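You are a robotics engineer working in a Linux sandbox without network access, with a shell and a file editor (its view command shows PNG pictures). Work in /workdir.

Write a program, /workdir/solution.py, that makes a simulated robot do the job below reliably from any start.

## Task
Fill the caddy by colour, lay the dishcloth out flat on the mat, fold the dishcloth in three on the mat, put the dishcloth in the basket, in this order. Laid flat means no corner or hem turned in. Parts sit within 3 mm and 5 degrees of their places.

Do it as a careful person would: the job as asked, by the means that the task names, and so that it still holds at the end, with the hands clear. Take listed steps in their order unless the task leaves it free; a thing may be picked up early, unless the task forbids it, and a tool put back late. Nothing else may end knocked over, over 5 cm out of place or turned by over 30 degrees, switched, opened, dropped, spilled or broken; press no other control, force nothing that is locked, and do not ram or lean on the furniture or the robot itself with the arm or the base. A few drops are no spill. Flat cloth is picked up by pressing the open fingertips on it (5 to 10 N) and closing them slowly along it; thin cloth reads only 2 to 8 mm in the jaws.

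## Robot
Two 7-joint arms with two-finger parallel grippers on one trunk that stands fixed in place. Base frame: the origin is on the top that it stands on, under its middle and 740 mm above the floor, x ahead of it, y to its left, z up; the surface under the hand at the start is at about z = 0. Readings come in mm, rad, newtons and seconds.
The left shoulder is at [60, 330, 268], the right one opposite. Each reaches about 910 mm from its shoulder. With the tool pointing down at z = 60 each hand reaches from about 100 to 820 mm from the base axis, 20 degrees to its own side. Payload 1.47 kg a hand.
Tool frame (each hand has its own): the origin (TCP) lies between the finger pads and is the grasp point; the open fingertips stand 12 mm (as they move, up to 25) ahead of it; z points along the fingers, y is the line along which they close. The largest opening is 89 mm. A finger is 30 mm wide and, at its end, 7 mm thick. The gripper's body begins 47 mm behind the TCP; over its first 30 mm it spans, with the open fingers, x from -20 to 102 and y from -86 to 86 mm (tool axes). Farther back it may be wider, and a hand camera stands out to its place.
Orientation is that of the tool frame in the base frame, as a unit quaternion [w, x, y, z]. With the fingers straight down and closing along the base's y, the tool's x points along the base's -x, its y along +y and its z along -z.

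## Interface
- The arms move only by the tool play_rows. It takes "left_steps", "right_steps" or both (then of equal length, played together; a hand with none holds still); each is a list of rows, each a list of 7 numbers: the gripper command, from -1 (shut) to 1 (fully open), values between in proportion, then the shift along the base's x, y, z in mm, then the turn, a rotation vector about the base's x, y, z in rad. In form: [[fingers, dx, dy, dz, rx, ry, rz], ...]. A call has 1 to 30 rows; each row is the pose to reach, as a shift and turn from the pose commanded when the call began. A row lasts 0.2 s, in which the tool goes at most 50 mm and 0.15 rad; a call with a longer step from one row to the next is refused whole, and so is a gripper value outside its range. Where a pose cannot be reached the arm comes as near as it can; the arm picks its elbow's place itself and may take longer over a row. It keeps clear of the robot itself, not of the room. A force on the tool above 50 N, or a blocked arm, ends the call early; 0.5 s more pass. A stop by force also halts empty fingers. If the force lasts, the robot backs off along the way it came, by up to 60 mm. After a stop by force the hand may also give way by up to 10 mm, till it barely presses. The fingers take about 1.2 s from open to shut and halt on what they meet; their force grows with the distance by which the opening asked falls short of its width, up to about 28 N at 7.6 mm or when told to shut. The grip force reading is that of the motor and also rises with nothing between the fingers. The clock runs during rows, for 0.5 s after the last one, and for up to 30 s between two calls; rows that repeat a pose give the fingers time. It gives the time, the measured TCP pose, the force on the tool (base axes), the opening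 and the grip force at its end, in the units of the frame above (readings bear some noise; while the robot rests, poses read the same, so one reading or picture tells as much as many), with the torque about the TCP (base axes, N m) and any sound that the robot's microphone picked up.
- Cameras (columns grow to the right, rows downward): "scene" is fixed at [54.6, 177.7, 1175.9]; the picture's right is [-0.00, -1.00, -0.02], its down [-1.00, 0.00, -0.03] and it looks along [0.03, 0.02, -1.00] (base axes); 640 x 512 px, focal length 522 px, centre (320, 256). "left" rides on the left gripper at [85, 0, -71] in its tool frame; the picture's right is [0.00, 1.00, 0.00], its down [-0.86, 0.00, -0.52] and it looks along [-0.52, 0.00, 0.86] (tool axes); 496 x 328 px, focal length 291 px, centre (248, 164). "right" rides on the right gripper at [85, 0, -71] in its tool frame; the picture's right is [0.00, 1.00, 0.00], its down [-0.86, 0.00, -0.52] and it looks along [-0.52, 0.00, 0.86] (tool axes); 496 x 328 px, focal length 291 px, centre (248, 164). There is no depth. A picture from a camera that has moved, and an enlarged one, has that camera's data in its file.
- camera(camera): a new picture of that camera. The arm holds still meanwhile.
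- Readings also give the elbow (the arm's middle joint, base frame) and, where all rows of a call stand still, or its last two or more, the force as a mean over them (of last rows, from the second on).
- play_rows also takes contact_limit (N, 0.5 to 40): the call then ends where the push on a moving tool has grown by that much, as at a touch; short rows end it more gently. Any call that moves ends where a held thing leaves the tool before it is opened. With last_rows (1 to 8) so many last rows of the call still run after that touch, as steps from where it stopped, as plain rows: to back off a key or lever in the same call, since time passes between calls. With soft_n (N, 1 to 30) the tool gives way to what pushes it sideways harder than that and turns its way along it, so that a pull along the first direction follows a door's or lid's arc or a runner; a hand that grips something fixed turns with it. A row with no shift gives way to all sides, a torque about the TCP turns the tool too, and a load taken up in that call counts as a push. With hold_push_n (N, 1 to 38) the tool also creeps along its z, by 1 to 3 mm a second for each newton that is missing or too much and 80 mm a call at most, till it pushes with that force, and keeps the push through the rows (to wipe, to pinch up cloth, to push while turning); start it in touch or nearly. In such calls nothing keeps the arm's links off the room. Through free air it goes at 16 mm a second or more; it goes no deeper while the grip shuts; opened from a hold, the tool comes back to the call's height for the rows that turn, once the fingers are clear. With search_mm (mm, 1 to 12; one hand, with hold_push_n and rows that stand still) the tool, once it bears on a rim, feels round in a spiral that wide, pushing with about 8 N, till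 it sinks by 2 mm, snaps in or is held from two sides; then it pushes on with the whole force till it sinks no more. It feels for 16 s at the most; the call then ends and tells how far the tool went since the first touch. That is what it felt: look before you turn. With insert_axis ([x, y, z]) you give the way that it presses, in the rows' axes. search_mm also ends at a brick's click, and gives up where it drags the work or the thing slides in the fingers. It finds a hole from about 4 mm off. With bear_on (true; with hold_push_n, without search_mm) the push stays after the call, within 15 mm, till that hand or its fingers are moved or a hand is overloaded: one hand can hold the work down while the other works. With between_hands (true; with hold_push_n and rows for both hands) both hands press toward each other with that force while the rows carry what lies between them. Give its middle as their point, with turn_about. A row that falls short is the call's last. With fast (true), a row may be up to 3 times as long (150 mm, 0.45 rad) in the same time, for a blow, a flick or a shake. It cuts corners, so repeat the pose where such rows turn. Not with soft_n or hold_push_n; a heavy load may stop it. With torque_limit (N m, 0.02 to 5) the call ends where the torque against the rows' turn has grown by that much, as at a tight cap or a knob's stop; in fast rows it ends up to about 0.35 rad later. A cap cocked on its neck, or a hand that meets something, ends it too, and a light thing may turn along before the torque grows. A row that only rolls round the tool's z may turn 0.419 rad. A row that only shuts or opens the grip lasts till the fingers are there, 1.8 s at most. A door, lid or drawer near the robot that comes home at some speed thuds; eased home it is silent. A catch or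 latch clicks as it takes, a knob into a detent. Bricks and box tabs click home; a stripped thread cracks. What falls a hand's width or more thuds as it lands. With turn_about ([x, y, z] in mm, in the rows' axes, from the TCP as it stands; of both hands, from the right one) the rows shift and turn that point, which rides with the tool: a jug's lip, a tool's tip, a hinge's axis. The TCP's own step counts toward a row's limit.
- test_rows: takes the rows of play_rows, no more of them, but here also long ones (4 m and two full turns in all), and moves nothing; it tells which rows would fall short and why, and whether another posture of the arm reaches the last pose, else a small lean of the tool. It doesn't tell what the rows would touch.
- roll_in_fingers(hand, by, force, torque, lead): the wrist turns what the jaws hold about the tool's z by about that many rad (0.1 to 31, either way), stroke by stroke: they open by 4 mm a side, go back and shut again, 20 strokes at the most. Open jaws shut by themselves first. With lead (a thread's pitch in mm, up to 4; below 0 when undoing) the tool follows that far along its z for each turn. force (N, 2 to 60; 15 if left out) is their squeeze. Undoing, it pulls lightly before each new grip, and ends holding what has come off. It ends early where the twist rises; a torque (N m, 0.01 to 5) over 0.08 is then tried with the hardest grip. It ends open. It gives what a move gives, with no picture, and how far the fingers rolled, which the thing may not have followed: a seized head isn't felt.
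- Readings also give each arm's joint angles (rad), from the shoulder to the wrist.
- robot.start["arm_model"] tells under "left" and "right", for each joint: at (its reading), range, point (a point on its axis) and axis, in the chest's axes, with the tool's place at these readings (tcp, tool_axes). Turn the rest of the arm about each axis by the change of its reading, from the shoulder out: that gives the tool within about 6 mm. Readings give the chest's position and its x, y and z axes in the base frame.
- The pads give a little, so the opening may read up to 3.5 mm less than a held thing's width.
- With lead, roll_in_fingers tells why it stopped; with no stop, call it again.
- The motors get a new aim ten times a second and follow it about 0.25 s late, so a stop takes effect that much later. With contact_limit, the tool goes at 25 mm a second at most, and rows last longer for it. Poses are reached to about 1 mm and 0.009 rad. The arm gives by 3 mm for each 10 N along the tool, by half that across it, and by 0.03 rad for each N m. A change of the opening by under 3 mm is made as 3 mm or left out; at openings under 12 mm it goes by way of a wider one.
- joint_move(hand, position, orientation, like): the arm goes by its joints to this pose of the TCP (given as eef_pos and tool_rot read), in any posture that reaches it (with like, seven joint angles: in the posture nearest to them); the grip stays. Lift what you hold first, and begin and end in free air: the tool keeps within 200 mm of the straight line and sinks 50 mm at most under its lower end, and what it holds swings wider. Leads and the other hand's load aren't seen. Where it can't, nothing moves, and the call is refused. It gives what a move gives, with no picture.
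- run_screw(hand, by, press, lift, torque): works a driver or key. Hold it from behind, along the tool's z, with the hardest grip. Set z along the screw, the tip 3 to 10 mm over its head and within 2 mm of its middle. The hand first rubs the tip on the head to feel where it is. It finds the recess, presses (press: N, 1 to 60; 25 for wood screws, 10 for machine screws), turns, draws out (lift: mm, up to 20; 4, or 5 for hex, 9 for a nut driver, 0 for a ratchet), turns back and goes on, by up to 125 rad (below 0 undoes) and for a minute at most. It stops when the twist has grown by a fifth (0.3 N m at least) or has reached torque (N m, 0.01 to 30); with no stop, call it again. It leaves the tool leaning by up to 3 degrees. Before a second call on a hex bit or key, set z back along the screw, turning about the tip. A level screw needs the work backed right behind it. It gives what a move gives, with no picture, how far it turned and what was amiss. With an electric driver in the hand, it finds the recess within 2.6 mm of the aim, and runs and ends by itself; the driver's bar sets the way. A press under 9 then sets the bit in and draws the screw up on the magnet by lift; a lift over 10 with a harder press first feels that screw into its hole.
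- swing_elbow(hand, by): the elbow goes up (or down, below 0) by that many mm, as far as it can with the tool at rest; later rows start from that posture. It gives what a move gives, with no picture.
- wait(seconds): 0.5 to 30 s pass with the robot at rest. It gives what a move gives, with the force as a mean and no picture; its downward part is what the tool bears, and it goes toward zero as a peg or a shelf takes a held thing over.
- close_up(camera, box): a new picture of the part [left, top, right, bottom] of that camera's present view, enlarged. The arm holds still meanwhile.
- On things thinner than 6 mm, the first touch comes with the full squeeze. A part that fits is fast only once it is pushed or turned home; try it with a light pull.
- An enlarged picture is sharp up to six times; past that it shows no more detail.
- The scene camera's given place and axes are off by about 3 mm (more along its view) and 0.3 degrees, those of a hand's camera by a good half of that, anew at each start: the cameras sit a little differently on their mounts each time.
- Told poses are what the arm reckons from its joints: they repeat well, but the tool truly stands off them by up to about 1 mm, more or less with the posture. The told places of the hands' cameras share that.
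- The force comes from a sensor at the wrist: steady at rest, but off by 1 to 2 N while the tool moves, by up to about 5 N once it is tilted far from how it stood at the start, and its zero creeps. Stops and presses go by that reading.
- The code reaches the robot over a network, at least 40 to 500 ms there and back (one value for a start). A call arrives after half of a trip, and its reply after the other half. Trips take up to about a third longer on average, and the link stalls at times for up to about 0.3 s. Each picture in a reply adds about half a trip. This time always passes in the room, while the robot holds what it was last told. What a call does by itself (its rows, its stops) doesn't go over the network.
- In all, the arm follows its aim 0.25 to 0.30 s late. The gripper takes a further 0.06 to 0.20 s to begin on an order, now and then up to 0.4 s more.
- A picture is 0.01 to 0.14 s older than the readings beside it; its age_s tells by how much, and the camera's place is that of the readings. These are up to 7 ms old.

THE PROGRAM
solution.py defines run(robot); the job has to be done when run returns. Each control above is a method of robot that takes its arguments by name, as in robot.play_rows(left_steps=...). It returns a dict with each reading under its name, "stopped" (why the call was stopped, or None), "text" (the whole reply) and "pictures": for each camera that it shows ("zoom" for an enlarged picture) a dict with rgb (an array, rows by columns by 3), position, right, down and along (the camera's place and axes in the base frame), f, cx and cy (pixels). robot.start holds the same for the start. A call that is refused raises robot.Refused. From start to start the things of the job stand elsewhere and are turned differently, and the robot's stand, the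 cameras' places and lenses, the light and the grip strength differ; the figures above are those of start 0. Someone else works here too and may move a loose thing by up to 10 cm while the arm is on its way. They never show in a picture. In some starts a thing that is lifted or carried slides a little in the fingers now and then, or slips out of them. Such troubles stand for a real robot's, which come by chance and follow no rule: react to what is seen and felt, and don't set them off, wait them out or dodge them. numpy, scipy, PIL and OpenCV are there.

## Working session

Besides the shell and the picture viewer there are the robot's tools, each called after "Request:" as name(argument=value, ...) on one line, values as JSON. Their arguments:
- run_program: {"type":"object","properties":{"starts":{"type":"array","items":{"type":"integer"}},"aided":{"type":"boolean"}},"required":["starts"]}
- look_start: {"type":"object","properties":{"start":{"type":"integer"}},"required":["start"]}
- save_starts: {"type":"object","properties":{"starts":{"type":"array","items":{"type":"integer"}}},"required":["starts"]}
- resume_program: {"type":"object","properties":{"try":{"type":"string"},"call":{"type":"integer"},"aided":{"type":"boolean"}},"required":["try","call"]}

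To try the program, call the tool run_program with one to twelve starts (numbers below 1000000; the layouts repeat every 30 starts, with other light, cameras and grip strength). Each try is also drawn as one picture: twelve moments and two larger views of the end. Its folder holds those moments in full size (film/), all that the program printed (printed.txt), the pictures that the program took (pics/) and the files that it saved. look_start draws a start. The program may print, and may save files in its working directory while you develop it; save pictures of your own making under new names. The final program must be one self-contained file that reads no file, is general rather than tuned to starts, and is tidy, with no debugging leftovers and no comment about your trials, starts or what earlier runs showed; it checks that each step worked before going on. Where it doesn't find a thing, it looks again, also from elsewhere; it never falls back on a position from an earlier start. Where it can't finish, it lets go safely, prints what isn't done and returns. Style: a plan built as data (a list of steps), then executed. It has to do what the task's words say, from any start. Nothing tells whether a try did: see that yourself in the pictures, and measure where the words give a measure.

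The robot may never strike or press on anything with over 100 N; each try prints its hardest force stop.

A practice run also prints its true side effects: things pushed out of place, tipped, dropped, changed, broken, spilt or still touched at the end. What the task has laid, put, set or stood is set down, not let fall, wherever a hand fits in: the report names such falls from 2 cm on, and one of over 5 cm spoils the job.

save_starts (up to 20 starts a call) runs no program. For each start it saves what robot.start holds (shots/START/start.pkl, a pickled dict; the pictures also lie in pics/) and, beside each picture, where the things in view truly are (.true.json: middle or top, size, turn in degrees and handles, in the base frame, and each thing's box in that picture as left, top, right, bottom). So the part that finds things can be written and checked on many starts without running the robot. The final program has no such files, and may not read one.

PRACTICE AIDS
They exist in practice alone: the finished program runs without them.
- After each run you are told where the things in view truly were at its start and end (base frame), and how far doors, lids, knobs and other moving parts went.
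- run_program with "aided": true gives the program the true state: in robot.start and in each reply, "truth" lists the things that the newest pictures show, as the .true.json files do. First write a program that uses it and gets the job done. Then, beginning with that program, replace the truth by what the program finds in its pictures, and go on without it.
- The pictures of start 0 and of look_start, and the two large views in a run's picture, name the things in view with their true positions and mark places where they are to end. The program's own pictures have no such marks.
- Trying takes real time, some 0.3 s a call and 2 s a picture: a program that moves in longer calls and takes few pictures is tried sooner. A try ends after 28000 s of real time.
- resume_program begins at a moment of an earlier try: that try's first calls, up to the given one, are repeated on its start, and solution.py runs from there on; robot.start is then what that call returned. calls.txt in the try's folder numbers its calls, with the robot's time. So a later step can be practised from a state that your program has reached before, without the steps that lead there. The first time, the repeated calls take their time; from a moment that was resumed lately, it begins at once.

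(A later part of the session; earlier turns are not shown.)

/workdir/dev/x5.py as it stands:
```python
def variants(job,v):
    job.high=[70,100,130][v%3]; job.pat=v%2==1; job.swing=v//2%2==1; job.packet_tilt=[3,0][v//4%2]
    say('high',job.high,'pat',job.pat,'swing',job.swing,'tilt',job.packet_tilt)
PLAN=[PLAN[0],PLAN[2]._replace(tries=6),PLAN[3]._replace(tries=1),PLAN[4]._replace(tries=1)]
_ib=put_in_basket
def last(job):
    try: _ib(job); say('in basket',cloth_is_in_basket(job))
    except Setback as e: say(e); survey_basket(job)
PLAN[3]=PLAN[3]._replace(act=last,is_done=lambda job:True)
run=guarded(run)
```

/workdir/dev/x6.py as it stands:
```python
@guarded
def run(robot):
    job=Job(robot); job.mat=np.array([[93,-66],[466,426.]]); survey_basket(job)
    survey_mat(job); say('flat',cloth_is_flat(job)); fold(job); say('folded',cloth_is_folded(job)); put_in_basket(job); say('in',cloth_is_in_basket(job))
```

```bash
cd /workdir && wc -l src/*.py dev/dbg.py dev/x5.py dev/x6.py && cat src/d_cloth.py
```

```text
  224 src/a_motion.py
  349 src/b_vision.py
  203 src/c_tins.py
  329 src/d_cloth.py
   54 src/e_plan.py
   89 dev/dbg.py
   10 dev/x5.py
    4 dev/x6.py
 1262 total


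# ---------------------------------------------------------------- the dishcloth

MAT_VIEWS = [((320, 180), -90), ((340, 140), -110), ((300, 220), -75)]
BASKET_VIEWS = [(230, 590), (300, 540), (200, 650)]
LEFT_ASIDE = pose((380, 560), 220, -140)
SPREAD_YAW = {'left': -270, 'right': -90}
PINCH_FORCE = 7
RIDGE_OPENING = 54
BARE_HEM = 15                 # of the lowest layer, left uncovered by the fold
OVERHANG = 18                 # of the folded cloth beyond the table's edge
AHEAD = np.array([1.0, 0])


def survey_mat(job):
    """The cloth as it lies on the mat; the mat's own place is noted on the way."""
    job.arms.go('left', LEFT_ASIDE)
    for xy, yaw in MAT_VIEWS:
        picture = job.survey('right', xy, yaw)
        plan = Plan(picture, job.cast['right'], (300, 180), (280, 380), MAT_TOP + 2)
        if job.mat is None:
            job.mat = find_mat(plan)
        if job.mat is not None:
            job.sheet = Sheet(plan)
            return job.sheet
    raise Setback('the mat is not in sight')


def survey_basket(job):
    """The basket's middle and long axis, and the cloth in or beside it."""
    for xy in BASKET_VIEWS:
        picture = job.survey('left', xy, 0, 520)
        found = find_basket(Plan(picture, job.cast['left'], (230, 590), (330, 260), BASKET_RIM))
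        if found:
            return *found, Sheet(Plan(picture, job.cast['left'], found[0] - [0, 100], (260, 300), BASKET_FLOOR + 5))
    raise Setback('the basket is not in sight')


def holds_cloth(arms, hand):
    return arms.opening[hand] == 0 and 0.7 < arms.gap(hand) < 14


def carry(arms, ways, step=30):
    if arms.move(ways, step=step) or not all(holds_cloth(arms, hand) for hand in ways):
        raise Setback('the cloth slipped out of the fingers or the way was blocked')


def let_go(arms, hands, opening=30):
    arms.jaws(hands, [opening / 2, opening])
    arms.move({hand: [arms.raised(hand, 80)] for hand in hands})


def pinch(arms, poses, opening):
    """Presses the open fingertips on the cloth at these poses, closes them along it and lifts it a little."""
    hands = list(poses)
    arms.move({hand: [p + [0, 0, 55, 0, 0, 0]] for hand, p in poses.items()}, opening=opening)
    arms.move({hand: [p + [0, 0, 8, 0, 0, 0]] for hand, p in poses.items()}, contact_limit=4)
    if all(arms.pose(hand)[2] < p[2] + 20 for hand, p in poses.items()):
        arms.jaws(hands, [opening] * 4, hold_push_n=PINCH_FORCE)
        arms.jaws(hands, np.linspace(opening, 0, 8)[1:], hold_push_n=PINCH_FORCE)
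        arms.move({hand: [arms.raised(hand, 18)] for hand in hands}, rest=3)


def pinch_corner(job, hand, corner, yaw, turn=0, floor=MAT_TOP, outside=8, by_weave=True):
    """Pinches a corner after a close look at it, at about this yaw.

    The jaws close along the corner's own direction, or across the hem that is turned from it by 45 degrees.
    """
    arms, (point, outward, _) = job.arms, corner
    depth = 46 - outside
    for _ in range(5):
        closing = unit(heading(outward) + turn)
        yaw = heading(closing) + 90 + best_yaw(hand, [(point, heading(closing) + 90)], yaw)
        arms.go(hand, pose(point - 25 * outward, 150, yaw), opening=depth + outside)
        sheet = Sheet(job.close_look(hand, point, 130, floor + 2))
        if not len(sheet.on_table):
            break
        expected, point = point, sheet.on_table[np.argmax(sheet.on_table @ outward)]
        log('corner', expected, point) #DEV
        if not can_pinch(hand, point, 15):
            break
        if length(point - expected) > 50:
            continue
        edge = point
        if turn:
            offset = sheet.weave_offset(point, closing) if by_weave else 0
            closing, yaw = unit(heading(closing) + offset), yaw + offset
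            edge = sheet.edge_point(point + 13 * np.sign(turn) * left_of(closing), -closing)
        pinch(arms, {hand: pose(edge - (depth - outside) / 2 * closing, floor + 3, yaw)}, depth + outside)
        if holds_cloth(arms, hand):
            return
        say('missed', hand, arms.gap(hand), arms.pose(hand)) #DEV
        let_go(arms, [hand])
        depth, outside = depth + 9, outside - 6
    raise Setback('a corner of the cloth could not be pinched')


def take_out(job):
    """Draws the cloth out of the basket by a corner and along the mat."""
    arms = job.arms
    middle, axis, sheet = survey_basket(job)
    if sheet.area < 0.05:
        raise Setback('the cloth is not in sight')
    if sheet.share_within(middle, axis, BASKET_SIZE) > 0.97:
        outward = unit(heading(axis) - 45)
        corner = Corner(sheet.points[np.argmax(sheet.points @ outward)], outward, 90)
        pinch_corner(job, 'left', corner, heading(axis), -45, BASKET_FLOOR, 4, by_weave=False)
    else:
        corner = min(free_corners(sheet, 'left'), key=lambda corner: corner.point[1] + corner.angle)
        pinch_corner(job, 'left', corner, -40)
    start, goal = arms.pose('left'), job.mat[0] + [97, 6]
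    way = unit(heading(goal - start[:2]))
    carry(arms, {'left': [pose(start[:2], 115, start[3]), pose(0.58 * start[:2] + 0.42 * goal, 100, start[3] / 2 - 40),
                          pose(goal - 60 * way, 45, -80), pose(goal, 8, -80)]}, 35)
    let_go(arms, ['left'])


def free_corners(sheet, hand):
    corners = [tip for tip in sheet.tips() if can_pinch(hand, tip.point)]
    if not corners:
        raise Setback('no corner of the cloth is within reach')
    return corners


def trail(job, hand):
    """Lifts the cloth by the point that a hand holds and lays it out along the mat."""
    arms, ((_, right), (far, left)) = job.arms, job.mat
    if hand == 'left':
        first, last = pose((far - 70, left + 50), 480, -180), pose((far - 130, right + 10), 15, -180)
    else:
        arms.go('left', LEFT_ASIDE)
        first, last = pose((far - 70, right + 40), 420, -135), pose((far - 120, left - 190), 15, -135)
    arms.go(hand, pose(arms.pose(hand)[:2], max(arms.pose(hand)[2], 200), arms.yaw[hand]), first,
            np.r_[0.8 * last[:2] + 0.2 * first[:2], 70, last[3:]], last, step=35)
    let_go(arms, [hand], 50)


def grip_corners(job, right, left):
    """Takes two corners; the right hand draws the cloth outward first where the left one lies too near its arm."""
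    arms = job.arms
    is_square = lambda corner: 80 < corner.angle < 130
    pinch_corner(job, 'right', right, SPREAD_YAW['right'], 45 * is_square(right))
    if not can_pinch('left', left.point):
        goal, span = np.array([job.mat[1][0] + 80, job.mat[0][1]]), length(left.point - right.point)
        carry(arms, {'right': [arms.raised('right', 40), pose(goal, 60, heading(left.point - goal) - 180)]}, 25)
        way = heading(left.point - goal) - 8
        left = left._replace(point=goal + min(span + 50, 400) * unit(way), outward=unit(way - 45))
    pinch_corner(job, 'left', left, SPREAD_YAW['left'], -45 * is_square(left))


def spread(job):
    """Hangs the cloth between both hands beyond the table's edge and draws it back on to the mat."""
    arms = job.arms
    edge, middle = job.mat[1][0], job.mat[:, 1].mean() - 20

    def through(span, *stations):
        carry(arms, {hand: [pose((edge + x, middle + side * span / 2), z, SPREAD_YAW[hand]) for x, z in stations]
                     for hand, side in (('left', 1), ('right', -1))})

    span = length(arms.pose('left')[:2] - arms.pose('right')[:2]) - 10
    carry(arms, {hand: [arms.raised(hand, 60)] for hand in HANDS})
    through(span, (-20, 330))
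    arms.go('right', arms.pose('right') - [0, 520 - span, 0, 0, 0, 0], step=5, contact_limit=2)
    span = arms.pose('left')[1] - arms.pose('right')[1] - 8
    log('span', span) #DEV
    through(span, (70, 320), (70, 150), (0, 60), (-140, 45), (-273, 24))
    let_go(arms, HANDS, 60)


def lay_flat(job):
    """One move toward a flat cloth, chosen by how it lies."""
    sheet, job.sheet = job.sheet or survey_mat(job), None
    if sheet.area < 0.08 or sheet.points[:, 1].max() > job.mat[1][1] + 45:
        job.arms.go('right', RIGHT_ASIDE)
        return take_out(job)
    pair = sheet.spreading_corners()
    log('pairs', sheet.costs[:3]) #DEV
    if pair:
        grip_corners(job, *pair)
        return spread(job)
    middle = sheet.points.mean(0)
    job.arms.go('right', RIGHT_ASIDE)
    pinch_corner(job, 'left', max(free_corners(sheet, 'left'), key=lambda c: length(c.point - middle) - c.angle), -180)
    trail(job, 'left')


def lies_on_mat(job, sheet):
    return sheet.share_within(job.mat.mean(0), AHEAD, job.mat[1] - job.mat[0] + 10) > 0.98


def cloth_is_flat(job):
    sheet = job.sheet or survey_mat(job)
    if sheet.area < 0.93:
        return False
    widths, lengths = sheet.extents()
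    return (widths.min() > 0.93 * CLOTH_WIDTH and lengths.min() > 0.94 * CLOTH_LENGTH and sheet.bluntness() < 780
            and lies_on_mat(job, sheet))


def fold(job):
    """Pinches a ridge two thirds along the cloth and lays it on the right end; the last third trails on top."""
    arms, sheet, job.sheet = job.arms, job.sheet, None
    near_right, far_right, far_left, near_left = sheet.corners()
    along = unit(heading(near_left + far_left - near_right - far_right))
    out, yaw = -left_of(along), heading(along) - 270
    right, left = (np.mean([sheet.edge_point(p, inward) for p in np.linspace(near, far, 5)[1:-1]], axis=0)
                   for near, far, inward in ((near_right, far_right, along), (near_left, far_left, -along)))
    reach = (left - right) @ along * 2 / 3 + BARE_HEM / 3
    grips = {hand: sheet.edge_point(right + reach * along + CLOTH_WIDTH / 2 * side * out, -side * out)
             - inside * side * out for hand, side, inside in (('left', 1, 22), ('right', -1, 36))}
    arms.go('right', pose(grips['right'] - 120 * along, 200, yaw), opening=RIDGE_OPENING)
    arms.move({hand: [pose(grip, 150, yaw)] for hand, grip in grips.items()}, opening=RIDGE_OPENING)
    if not sheet.matches(job.close_look('left', grips['left'], 200, MAT_TOP + 2)):
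        raise Setback('the cloth is no longer where it was')
    for wider in (0, 6, 12):
        empty = {hand: pose(grip, MAT_TOP + 3, yaw) for hand, grip in grips.items() if not holds_cloth(arms, hand)}
        if empty:
            pinch(arms, empty, RIDGE_OPENING + wider)
            if wider: say('ridge', wider, arms.gap('left'), arms.gap('right')) #DEV
    way = reach - RIDGE_OPENING / 2 - 8 - BARE_HEM
    if all(holds_cloth(arms, hand) for hand in HANDS):
        arms.move({hand: [pose(grip - by * along, z, yaw) for by, z in ((60, 60), (way - 60, 60), (way, 14))]
                   for hand, grip in grips.items()}, step=15)
    let_go(arms, HANDS)
    arms.go('right', pose(grips['right'] - 400 * along + 100 * out, 250, -150))


def is_third(sheet, tolerance):
    """Whether the cloth lies as an oblong of its whole width and a third of its length."""
    if abs(3 * sheet.area - 1.05) > tolerance:
        return False
    widths, thirds = sheet.extents()
    return (abs(np.median(widths) / CLOTH_WIDTH - 1) < tolerance / 2
            and abs(3 * thirds / CLOTH_LENGTH - 1.03).max() < tolerance)


def cloth_is_folded(job):
    return is_third(job.sheet or survey_mat(job), 0.16)


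def far_end(sheet):
    """The middle of the folded cloth's far end, reckoned from the near one, and the way that it faces."""
    out = unit(sheet.direction())
    return sheet.edge_point(sheet.points.mean(0) - CLOTH_WIDTH / 2 * out, out) + (CLOTH_WIDTH + 1) * out, out


def slide_to_edge(job):
    """Presses on the lowest layer's bare hem and draws the folded cloth along till its end overhangs the table."""
    arms, sheet, job.sheet = job.arms, job.sheet, None
    end, out = far_end(sheet)
    yaw, left = heading(out) - 180, left_of(out)
    stroke = min(1.25 * (TABLE_EDGE + OVERHANG - end[0]), 70)
    corner = sheet.corners()[1]
    hem = sheet.edge_point(corner - max(40, corner[0] + stroke + 5 - job.mat[1][0]) * out, left)
    arms.go('right', pose(hem, 150, yaw), opening=50)
    plan = job.close_look('right', hem, 150, MAT_TOP + 1)
    if not sheet.matches(plan):
        raise Setback('the cloth is no longer where it was')
    hem = Sheet(plan).edge_point(hem, left) + 2 * left
    arms.go('right', pose(hem, 50, yaw, -3 * left), opening=0, rest=3)
    arms.go('right', pose(hem, MAT_TOP + 8, yaw, -3 * left), contact_limit=4)
    arms.jaws(['right'], [0] * 4, hold_push_n=PINCH_FORCE)
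    arms.picture('right') #DEV
    arms.go('right', arms.pose('right') + [stroke, -0.4 * stroke, 0, 0, 0, 0], step=6, pause=6, hold_push_n=PINCH_FORCE)
    arms.picture('right') #DEV
    arms.go('right', arms.raised('right', 80))


def scoop(job, sheet):
    """Takes the overhanging end by its faces: one finger goes under it and lifts it, the other closes on it."""
    arms = job.arms
    end, out = far_end(sheet)
    yaw, lean = heading(out) - 90, 32
    arms.go('left', pose(end - 30 * out, 150, yaw), opening=OPEN)
    plan = job.close_look('left', end, 150, 0)
    if not sheet.matches(plan):
        raise Setback('the cloth is no longer where it was')
    edge = end + (find_table_edge(plan) - end[0] + 15 * abs(out[1])) / out[0] * out
    say('edge', edge, end, heading(out)) #DEV

    def lower_finger_at(beyond, z, opening=OPEN):
        inward, up = opening / 2 * unit(lean)
        return pose(edge + (beyond - inward) * out, z + up, yaw, -lean * out)

    arms.go('left', lower_finger_at(60, 50), lower_finger_at(50, 10))
    blocked = arms.go('left', lower_finger_at(45, -32), lower_finger_at(3, -32), contact_limit=5)
    arms.picture('left') #DEV
    blocked = blocked or arms.go('left', lower_finger_at(3, 5), lower_finger_at(-14, 12), contact_limit=5)
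    arms.picture('left') #DEV
    if not blocked:
        arms.go('left', lower_finger_at(-16, 12, 0), step=5, shutting=True, rest=4)
    arms.picture('left'); say('scooped', arms.gap('left')) #DEV
    if not holds_cloth(arms, 'left'):
        arms.jaws(['left'], [OPEN])
        arms.go('left', lower_finger_at(60, 10), lower_finger_at(60, 100))
        raise Setback('the end of the folded cloth was not caught')
    return edge, out


def put_in_basket(job):
    """Lifts the folded cloth by one end and lays it down along the basket's floor."""
    arms = job.arms
    for _ in range(4):
        if far_end(job.sheet)[0][0] < TABLE_EDGE + OVERHANG - 5:
            slide_to_edge(job)
            say('third', cloth_is_folded(job), far_end(job.sheet)) #DEV
    sheet, job.sheet = job.sheet, None
    arms.go('right', RIGHT_ASIDE)
    middle, axis, _ = survey_basket(job)
    arms.go('left', pose((450, 350), 250, -90))
    edge, out = scoop(job, sheet)
    carry(arms, {'left': [pose(edge - 20 * out, 100, arms.yaw['left']), pose(edge - 170 * out, 380, arms.yaw['left'])]}, 25)
    arms.picture('left'); show('hang') #DEV
    yaw = heading(axis) - 90
    if arms.swing('left', pose(middle - 140 * axis, 380, yaw)):
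        raise Setback('the way to the basket was blocked')
    log('swung', arms.readings['left_joint angles']) #DEV
    arms.picture('left'); show('over') #DEV
    carry(arms, {'left': [pose(middle + x * axis, z, yaw, -lean * axis)
                          for x, z, lean in ((-150, 310, 0), (-135, 285, 0), (95, 45, 20), (127, 22, 25))]}, 15)
    arms.picture('left'); show('laid') #DEV
    arms.jaws(['left'], [20, 20])
    arms.go('left', pose(middle + 160 * axis, 90, yaw, -25 * axis), pose(middle + 160 * axis, 200, yaw))


def cloth_is_in_basket(job):
    middle, axis, sheet = survey_basket(job)
    return is_third(sheet, 0.35) and sheet.share_within(middle, axis, np.subtract(BASKET_SIZE, 15)) > 0.99
```

```bash
cd /workdir && cat src/a_motion.py && cat src/e_plan.py && cat dev/dbg.py dev/x5.py dev/x6.py mk.sh && ls runs/040_start2
```

```text
import collections
import itertools
import math

import cv2
import numpy as np
from scipy import ndimage as ndi
from scipy.sparse.csgraph import shortest_path
from scipy.spatial.transform import Rotation

HANDS = ('left', 'right')
ARM_BASE = {'left': np.array([60.0, 330.0]), 'right': np.array([60.0, -330.0])}
SHOULDER_Z = 268
TIP = 25                      # fingertips ahead of the TCP
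WRIST = 272                   # wrist centre behind the fingertips
WRIST_OFFSET = 76
OPEN = 89
POINTING_DOWN = Rotation.from_quat([0, 1, 0, 0])


# ---------------------------------------------------------------- geometry

def unit(degrees):
    return np.array([math.cos(math.radians(degrees)), math.sin(math.radians(degrees))])


def heading(v):
    return math.degrees(math.atan2(v[1], v[0]))


def length(v):
    return float(np.linalg.norm(v))


def left_of(v):
    return np.array([-v[1], v[0]])


def turn_between(first, second):
    return (heading(second) - heading(first) + 180) % 360 - 180


def pose(xy, z, yaw, lean=(0, 0)):
    """Where the fingertips are, in mm, and how the hand is turned, in degrees.

    At yaw 0 the jaws close along y and the camera is on the side of -x. The fingers point
    toward the lean.
    """
    return np.array([xy[0], xy[1], z, yaw, lean[0], lean[1]], float)


def lean_rotation(lean):
    return Rotation.from_rotvec(np.radians([lean[1], -lean[0], 0]))


def tool_frame(p):
    turn = lean_rotation(p[4:]) * Rotation.from_euler('z', p[3], degrees=True) * POINTING_DOWN
    return p[:3] - turn.apply([0, 0, TIP]), turn


def view_pose(xy, height, yaw):
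    """The pose in which the hand's camera looks straight down on xy."""
    return pose(np.asarray(xy) + 23 * unit(yaw), height - 126, yaw, -31 * unit(yaw))


def within_reach(hand, p):
    """The pose, leaned as far as it takes to reach it with the elbow clear of the wall behind."""
    out = p[:2] - ARM_BASE[hand]
    radius = length(out)
    out = out / radius
    extra = np.array(sorted(np.arange(-45, 60, 0.5), key=abs))
    inward, across = np.radians(extra - p[4:] @ out), math.radians(p[4:] @ left_of(out))
    wrist_out = np.hypot(radius + WRIST * np.sin(inward), WRIST * math.sin(across)) - WRIST_OFFSET * np.cos(inward)
    wrist_up = p[2] + WRIST * np.cos(np.hypot(inward, across)) + WRIST_OFFSET * np.sin(inward) - SHOULDER_Z
    fits = (wrist_out >= np.interp(wrist_up, [20, 150], [175, 245])) & (np.hypot(wrist_out, wrist_up) < 610)
    return np.r_[p[:4], p[4:] - extra[np.argmax(fits)] * out]


def can_pinch(hand, xy, slack=0):
    """Whether the hand reaches a place on the table with its fingers pointing straight down."""
    return 280 - slack < length(xy - ARM_BASE[hand]) < 680 + slack


def rows_between(first, second, mm, degrees=7.5):
    """How many rows of at most so many mm and degrees lead from some poses to others."""
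    way = second - first
    return math.ceil(max(np.linalg.norm(way[:, :3], axis=1).max() / mm, np.linalg.norm(way[:, 3:], axis=1).max() / degrees))


def way_round(start, goal, obstacles, clearance):
    """The corners of the shortest way to a goal that keeps clear of some points, or None."""
    obstacles = np.array(obstacles)
    corners = [point + 1.15 * clearance * unit(angle) for point in obstacles for angle in range(0, 360, 45)]
    low = np.minimum(start, goal) - [10, 5]
    points = np.array([start, goal] + [point for point in corners if (point > low).all()])
    needed = np.minimum(clearance, np.linalg.norm(points[:2, None] - obstacles, axis=2).min(0) - 1)
    shares = np.linspace(0, 1, 60)[:, None, None]
    costs = [[length(b - a) + 20 if (np.linalg.norm(a + shares * (b - a) - obstacles, axis=2) > needed).all() else 0
              for b in points] for a in points]
    before = shortest_path(np.array(costs), indices=1, return_predecessors=True)[1]
    way = [0]
    while before[way[-1]] >= 0:
        way.append(before[way[-1]])
    return list(points[way[1:]]) or None


def yaw_margin(hand, xy, yaw):
    """Degrees that the last wrist joint has left at this yaw."""
    return 170 - abs(yaw - heading(np.asarray(xy) - ARM_BASE[hand]) + 180)


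def best_yaw(hand, stations, present, period=180):
    """The offset, in whole periods, that suits a series of (place, yaw) best."""
    def cost(offset):
        margin = min(yaw_margin(hand, xy, yaw + offset) for xy, yaw in stations)
        camera = min(length(xy - 95 * unit(yaw + offset) - base) for xy, yaw in stations for base in ARM_BASE.values())
        return 20 * max(0, 15 - margin) + 20 * max(0, 150 - camera) + abs(stations[0][1] + offset - present)
    return min(range(-720, 540, period), key=cost)


# ---------------------------------------------------------------- motion

class Arms:
    """Both arms, moved by fingertip poses."""

    def __init__(self, robot):
        self.robot = robot
        self.readings = dict(robot.start)
        self.opening = {hand: OPEN for hand in HANDS}
        self.yaw = {hand: 0.0 for hand in HANDS}

    def note(self, reply):
        self.readings.update(reply)
        return reply

    def frame(self, hand):
        w, x, y, z = self.readings[hand + '_tool_rot']
        return np.array(self.readings[hand + '_eef_pos'], float), Rotation.from_quat([x, y, z, w])

    def pose(self, hand):
        tcp, turn = self.frame(hand)
        along = turn.apply([0, 0, 1.0])
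        sideways = length(along[:2])
        lean = along[:2] / max(sideways, 1e-9) * math.degrees(math.atan2(sideways, -along[2]))
        yaw = heading((lean_rotation(lean).inv() * turn).apply([-1.0, 0, 0]))
        return np.r_[tcp + TIP * along, yaw + 360 * round((self.yaw[hand] - yaw) / 360), lean]

    def gap(self, hand):
        return self.readings[hand + '_finger_gap']

    def force(self, hand):
        return np.array(self.readings[hand + '_contact_force'], float)

    def raised(self, hand, by):
        return self.pose(hand) + [0, 0, by, 0, 0, 0]

    def poses(self, hands):
        return np.array([self.pose(hand) for hand in hands])

    def rows(self, ways, step):
        """Poses, one per row and hand, that lead the hands together through their waypoints."""
        here = self.poses(ways)
        rows = [here]
        for there in np.array(list(ways.values())).transpose(1, 0, 2):
            fine = [np.array([within_reach(hand, p) for hand, p in zip(ways, sample)])
                    for sample in np.linspace(here, there, max(rows_between(here, there, 4, 1), 1) + 1)[1:]]
            for sample, following in zip(fine, fine[1:] + [None]):
                if following is None or rows_between(rows[-1], following, step) > 1:
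                    rows += list(np.linspace(rows[-1], sample, max(rows_between(rows[-1], sample, step), 1) + 1)[1:])
            here = there
        return rows[1:]

    def move(self, ways, step=44, opening=None, shutting=False, pause=0, rest=0, **options):
        """Takes each hand through its list of poses. Returns why it stopped early, or None.

        The jaws go to their opening at once, or shut evenly on the way.
        """
        rows = self.rows(ways, step)
        shares = np.linspace(1, 0, len(rows) + 1)[1:] if shutting else []
        rows = [self.poses(ways)] * pause + rows + rows[-1:] * rest
        start = dict(self.opening)
        if shutting or opening is not None:
            self.opening.update(dict.fromkeys(ways, opening or 0))
        while rows:
            here = self.poses(ways)
            lead = list(np.linspace(here, rows[0], rows_between(here, rows[0], 47, 8) + 1)[1:-1])[:20]
            batch, rows = lead + rows[:30 - len(lead)], rows[30 - len(lead):]
            steps = {}
            for i, hand in enumerate(ways):
                tcp, turn = self.frame(hand)
                openings = itertools.chain(np.multiply(shares, start[hand]).tolist(), itertools.repeat(self.opening[hand]))
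                steps[hand + '_steps'] = [
                    [2 * gap / OPEN - 1, *(p - tcp).tolist(), *(r * turn.inv()).as_rotvec().tolist()]
                    for gap, (p, r) in zip(openings, (tool_frame(row[i]) for row in batch))]
                self.yaw[hand] = batch[len(batch) // 2][i][3]
            stopped = self.note(self.robot.play_rows(**steps, **options))['stopped']
            self.yaw.update({hand: self.pose(hand)[3] for hand in ways})
            if stopped:
                return stopped
        return None

    def go(self, hand, *poses, **options):
        return self.move({hand: poses}, **options)

    def swing(self, hand, goal):
        """Takes the left or right arm to a pose by its joints, so that its elbow points straight back from the hand."""
        tcp, turn = tool_frame(within_reach(hand, goal))
        bearing = math.radians(heading(goal[:2] - ARM_BASE[hand]))
        posture = [-bearing if hand == 'left' else bearing, -0.6, 0, 2, 0, 1.7, math.radians(goal[3] + 180) - bearing]
        self.yaw[hand] = goal[3]
        return self.note(self.robot.joint_move(hand=hand, position=tcp.tolist(), orientation=np.roll(turn.as_quat(), 1).tolist(),
                                               like=posture))['stopped']

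    def jaws(self, hands, openings, **options):
        """Takes the jaws through these openings, one a row, with the hands at rest."""
        rows = [[2 * float(opening) / OPEN - 1, 0, 0, 0, 0, 0, 0] for opening in openings]
        self.opening.update(dict.fromkeys(hands, float(openings[-1])))
        return self.note(self.robot.play_rows(**{hand + '_steps': rows for hand in hands}, **options))['stopped']

    def picture(self, hand, box=None):
        if box is None:
            return self.note(self.robot.camera(camera=hand))['pictures'][hand]
        return self.note(self.robot.close_up(camera=hand, box=box))['pictures']['zoom']



# ---------------------------------------------------------------- the plan

Step = collections.namedtuple('Step', 'name act is_done tries needs_previous')

PLAN = [
    Step('find the mat', survey_mat, lambda job: job.mat is not None, 2, False),
    Step('fill the caddy by colour', fill_caddy, caddy_is_full, 10, False),
    Step('lay the dishcloth out flat', lay_flat, cloth_is_flat, 20, False),
    Step('fold the dishcloth in three', fold, cloth_is_folded, 5, True),
    Step('put the dishcloth in the basket', put_in_basket, cloth_is_in_basket, 4, True),
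]


def put_down(job):
    """Sets down whatever the hands still hold, and leaves them open."""
    arms = job.arms
    if arms.opening['left'] == 0 and holds_tin(arms):
        lower_and_let_go(arms, arms.pose('left')[:2], TIN_GRIP - 4)
    holding = [hand for hand in HANDS if holds_cloth(arms, hand)][:1]
    for hand in HANDS:
        if arms.opening[hand] == 0 and hand not in holding:
            let_go(arms, [hand], 50)
    if holding == ['left']:
        arms.go('right', RIGHT_ASIDE)
    for hand in holding:
        trail(job, hand)


def succeeds(job, *actions):
    """Does these in turn and returns the last one's answer; after a setback the hands are emptied."""
    try:
        return [action(job) for action in actions][-1]
    except (Setback, job.arms.robot.Refused) as setback:
        print('Setback:', setback)
        put_down(job)
        return False


def run(robot):
    job = Job(robot)
    tries = collections.Counter()
    at = 0
    while at < len(PLAN) and tries[at] < PLAN[at].tries:
        tries[at] += 1
        if succeeds(job, PLAN[at].act, PLAN[at].is_done):
            print('Done:', PLAN[at].name)
            at += 1
            continue
        while PLAN[at].needs_previous and not succeeds(job, PLAN[at - 1].is_done):
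            at -= 1
    for step in PLAN[at:]:
        print('Not done:', step.name)

# ======== development hooks
import pickle, time, random
np.set_printoptions(precision=1, suppress=True, linewidth=200)
STARTS={521.9: 0, 514.4: 1, 703.4: 2, 442.9: 3, 481.8: 4, 502.4: 5, 405.6: 6, 466.8: 7, 487.8: 8, 507.9: 9, 397.3: 10, 434.5: 11, 453.2: 12, 489.1: 13, 402.0: 14, 451.6: 15, 538.0: 16, 505.7: 17, 413.3: 18, 617.0: 19, 479.9: 20, 555.4: 21, 445.4: 22, 615.6: 23, 480.9: 24, 600.9: 25, 407.9: 26, 439.7: 27, 487.6: 28, 412.1: 29}
def which(robot): return 'scene' in robot.start['pictures'] and STARTS.get(round(robot.start['pictures']['scene']['f'],1))

MODEL={'left': {'at': [-1.0184, -0.4859, 0.53041, 2.16543, 0.2419, 1.40866, 2.56127], 'range': [[-3.05433, 3.05433], [-2.02458, 2.05949], [-3.05433, 3.05433], [-0.05236, 3.15905], [-3.05433, 3.05433], [-1.65806, 3.10669], [-3.05433, 3.05433]], 'point': [[60.0, 330.0, 0.0], [60.0, 330.0, 0.0], [-11.8, 213.5, 259.1], [31.8, 233.7, 280.3], [334.9, 410.0, 299.1], [334.9, 410.0, 299.1], [398.5, 451.6, 202.1]], 'axis': [[0.0, 0.0, -1.0], [-0.8513, 0.5247, 0.0], [0.245, 0.3975, -0.8843], [-0.4996, 0.8334, 0.2362], [-0.8255, -0.5407, 0.1617], [-0.5479, 0.8365, -0.0002], [0.0002, 0.0003, 1.0]], 'slides': [False, False, False, False, False, False, False], 'tcp': [398.5, 451.6, 52.3], 'tool_axes': [[-1.0, 0.0005, 0.0002], [0.0005, 1.0, -0.0003], [-0.0002, -0.0003, -1.0]]}, 'right': {'at': [0.33807, 0.13945, 0.59341, 1.54863, -0.07889, 1.4776, -2.20662], 'range': [[-3.05433, 3.05433], [-2.02458, 2.05949], [-3.05433, 3.05433], [-0.05236, 3.15905], [-3.05433, 3.05433], [-1.65806, 3.10669], [-3.05433, 3.05433]], 'point': [[60.0, -330.0, 0.0], [60.0, -330.0, 0.0], [98.4, -316.5, 290.2], [129.3, -274.5, 284.1], [341.1, 2.0, 329.1], [341.1, 2.0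, 329.1], [386.4, 63.0, 232.1]], 'axis': [[0.0, 0.0, 1.0], [-0.3317, 0.9434, 0.0], [0.1311, 0.0461, 0.9903], [-0.7975, 0.5983, 0.0777], [0.5917, 0.8007, -0.0932], [-0.8043, 0.5943, -0.0007], [0.0005, -0.0006, -1.0]], 'slides': [False, False, False, False, False, False, False], 'tcp': [386.4, 62.9, 82.3], 'tool_axes': [[-1.0, 0.0005, -0.0005], [0.0005, 1.0, -0.0006], [0.0005, -0.0006, -1.0]]}}

def wall_gap(h,q):
    m=MODEL[h]; R=np.eye(3); t=np.zeros(3); pts=[]
    for i in range(4):
        p=np.array(m['point'][i]); a=np.array(m['axis'][i]); pts.append(R@p+t); ax=R@a
        Ri=Rotation.from_rotvec(a*(q[i]-m['at'][i])).as_matrix(); t=R@(p-Ri@p)+t; R=R@Ri
    ax=ax*(1 if h=='left' else -1); rr=48*math.sqrt(max(0,1-ax[0]**2))
    return min(pts[2][0]-34,pts[3][0]-rr,pts[3][0]+120*ax[0]-rr)+193
LOG=open('log.txt','w'); DBG={'k':0,'calls':0,'arms':None,'wall':{}}
def log(*a):
    A=DBG['arms']; print('%3d %5.1f'%(DBG['calls'],A.readings['time'] if A else 0),*a,file=LOG,flush=True)
def say(*a): log(*a); print('%d'%DBG['calls'],*a)
def truth(name):
    for t in (DBG['arms'].readings.get('truth') or []):
        if isinstance(t,dict) and t['name']==name: return t
def show(tag,f=say):
    c=truth('dishcloth')
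    if c:
        C=np.array(c['own_corners']); f(tag,C.astype(int).tolist(),np.linalg.norm(C-np.roll(C,-1,0),axis=1).round().astype(int),'open',c['lies_open'],'top',c['top_z'])
_init,_note,_move,_picture,_jaws=Arms.__init__,Arms.note,Arms.move,Arms.picture,Arms.jaws
def init(s,robot):
    _init(s,robot); DBG['arms']=s
    if s.readings['time']>1:
        for h in HANDS:
            q=s.readings[h+'_joint angles']; az=heading(np.array(s.readings[h+'_eef_pos'][:2])-ARM_BASE[h])
            s.yaw[h]=az-180; s.yaw[h]=s.pose(h)[3]; s.opening[h]=0 if s.gap(h)<11 else s.gap(h)
def note(s,r):
    _note(s,r); DBG['calls']+=1
    for h in HANDS:
        w=round(wall_gap(h,s.readings[h+'_joint angles']))
        if w<25 and DBG['wall'].get(h)!=w: say('WALL',h,w,s.pose(h))
        DBG['wall'][h]=w
    if r.get('stopped'): (log if 'as much as was asked' in r['stopped'] or 'left the tool' in r['stopped'] else say)('STOP',r['stopped'][:110])
    t=r.get('text','')
    for line in t.split('\n'):
        if 'sound' in line or 'heard' in line: log('SOUND',line[:150])
    return r
def move(s,ways,**k):
    r=_move(s,ways,**k)
    for h in ways:
        log('move',h,s.pose(h),'F',s.force(h),'gap',s.gap(h),'q',' '.join('%.2f'%q for q in s.readings[h+'_joint angles']))
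        if not r and length(s.pose(h)[:3]-ways[h][-1][:3])>8: say('SHORT',h,ways[h][-1],s.pose(h))
    return r
def jaws(s,hands,o,**k):
    r=_jaws(s,hands,o,**k)
    for h in hands: log('jaws',h,s.pose(h),'F',s.force(h),'gap',s.gap(h),k or '')
    return r
def picture(s,hand,box=None):
    import sys
    p=_picture(s,hand,box); f=sys._getframe(1)
    while f.f_code.co_name in ('plan','shoot','close_look','survey'): f=f.f_back
    name='%03d_%s_%s'%(DBG['calls'],f.f_code.co_name,hand[0]); DBG['name']=name
    pickle.dump((p,s.readings.get('truth')),open(name+'.pkl','wb')); cv2.imwrite(name+'.png',p['rgb'][...,::-1]); show('pic '+name,log)
    return p
Arms.__init__,Arms.note,Arms.move,Arms.picture,Arms.jaws=init,note,move,picture,jaws
def guarded(f):
    def run(robot):
        try: f(robot)
        except Exception as e:
            import traceback; tb=traceback.extract_tb(e.__traceback__); log(traceback.format_exc()); print('EXC',repr(e)[:200],[(t.name,t.lineno) for t in tb[-3:]])
    return run

def dims(S):
    if S.area<0.1: return S.area
    a,b=S.extents(); return [int(q) for q in (a.min(),np.median(a),a.max(),b.min(),np.median(b),b.max(),S.bluntness())],round(S.area,2)
def DEV(job,tag,hole): say(tag)
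_sm,_sb=survey_mat,survey_basket
def survey_mat(job):
    S=_sm(job)
    if S.area>0.08: show(str(dims(S)))
    return S
def survey_basket(job):
    r=_sb(job)
    if DBG.get('laid') and r[2].area>0.05: show('B '+str(dims(r[2])))
    DBG['laid']=True
    return r
_Job=Job.__init__
def job_init(s,robot):
    _Job(s,robot); variants(s,which(robot))
Job.__init__=job_init
def variants(job,v): pass
def variants(job,v):
    job.high=[70,100,130][v%3]; job.pat=v%2==1; job.swing=v//2%2==1; job.packet_tilt=[3,0][v//4%2]
    say('high',job.high,'pat',job.pat,'swing',job.swing,'tilt',job.packet_tilt)
PLAN=[PLAN[0],PLAN[2]._replace(tries=6),PLAN[3]._replace(tries=1),PLAN[4]._replace(tries=1)]
_ib=put_in_basket
def last(job):
    try: _ib(job); say('in basket',cloth_is_in_basket(job))
    except Setback as e: say(e); survey_basket(job)
PLAN[3]=PLAN[3]._replace(act=last,is_done=lambda job:True)
run=guarded(run)
@guarded
def run(robot):
    job=Job(robot); job.mat=np.array([[93,-66],[466,426.]]); survey_basket(job)
    survey_mat(job); say('flat',cloth_is_flat(job)); fold(job); say('folded',cloth_is_folded(job)); put_in_basket(job); say('in',cloth_is_in_basket(job))
#!/bin/bash
cd /workdir; cat src/a_motion.py src/b_vision.py src/c_tins.py src/d_cloth.py src/e_plan.py dev/dbg.py dev/$1.py > solution.py; python3 -m pyflakes solution.py 2>/dev/null | grep -i undefined; python3 -c "import solution"; rm -f log.txt
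002_survey_basket_l.pkl
002_survey_basket_l.png
005_survey_mat_r.pkl
005_survey_mat_r.png
008_fold_l.pkl
008_fold_l.png
020_survey_mat_r.pkl
020_survey_mat_r.png
022_slide_to_edge_r.pkl
022_slide_to_edge_r.png
026_slide_to_edge_r.pkl
026_slide_to_edge_r.png
028_slide_to_edge_r.pkl
028_slide_to_edge_r.png
032_survey_mat_r.pkl
032_survey_mat_r.png
034_slide_to_edge_r.pkl
034_slide_to_edge_r.png
038_slide_to_edge_r.pkl
038_slide_to_edge_r.png
040_slide_to_edge_r.pkl
040_slide_to_edge_r.png
044_survey_mat_r.pkl
044_survey_mat_r.png
046_slide_to_edge_r.pkl
046_slide_to_edge_r.png
050_slide_to_edge_r.pkl
050_slide_to_edge_r.png
052_slide_to_edge_r.pkl
052_slide_to_edge_r.png
056_survey_mat_r.pkl
056_survey_mat_r.png
058_slide_to_edge_r.pkl
058_slide_to_edge_r.png
062_slide_to_edge_r.pkl
062_slide_to_edge_r.png
064_slide_to_edge_r.pkl
064_slide_to_edge_r.png
068_survey_mat_r.pkl
068_survey_mat_r.png
071_survey_basket_l.pkl
071_survey_basket_l.png
074_scoop_l.pkl
074_scoop_l.png
077_scoop_l.pkl
077_scoop_l.png
079_scoop_l.pkl
079_scoop_l.png
081_scoop_l.pkl
081_scoop_l.png
083_put_in_basket_l.pkl
083_put_in_basket_l.png
085_put_in_basket_l.pkl
085_put_in_basket_l.png
088_put_in_basket_l.pkl
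088_put_in_basket_l.png
092_survey_basket_l.pkl
092_survey_basket_l.png
calls.txt
film
film.png
log.txt
pics
printed.txt
solution.py
```

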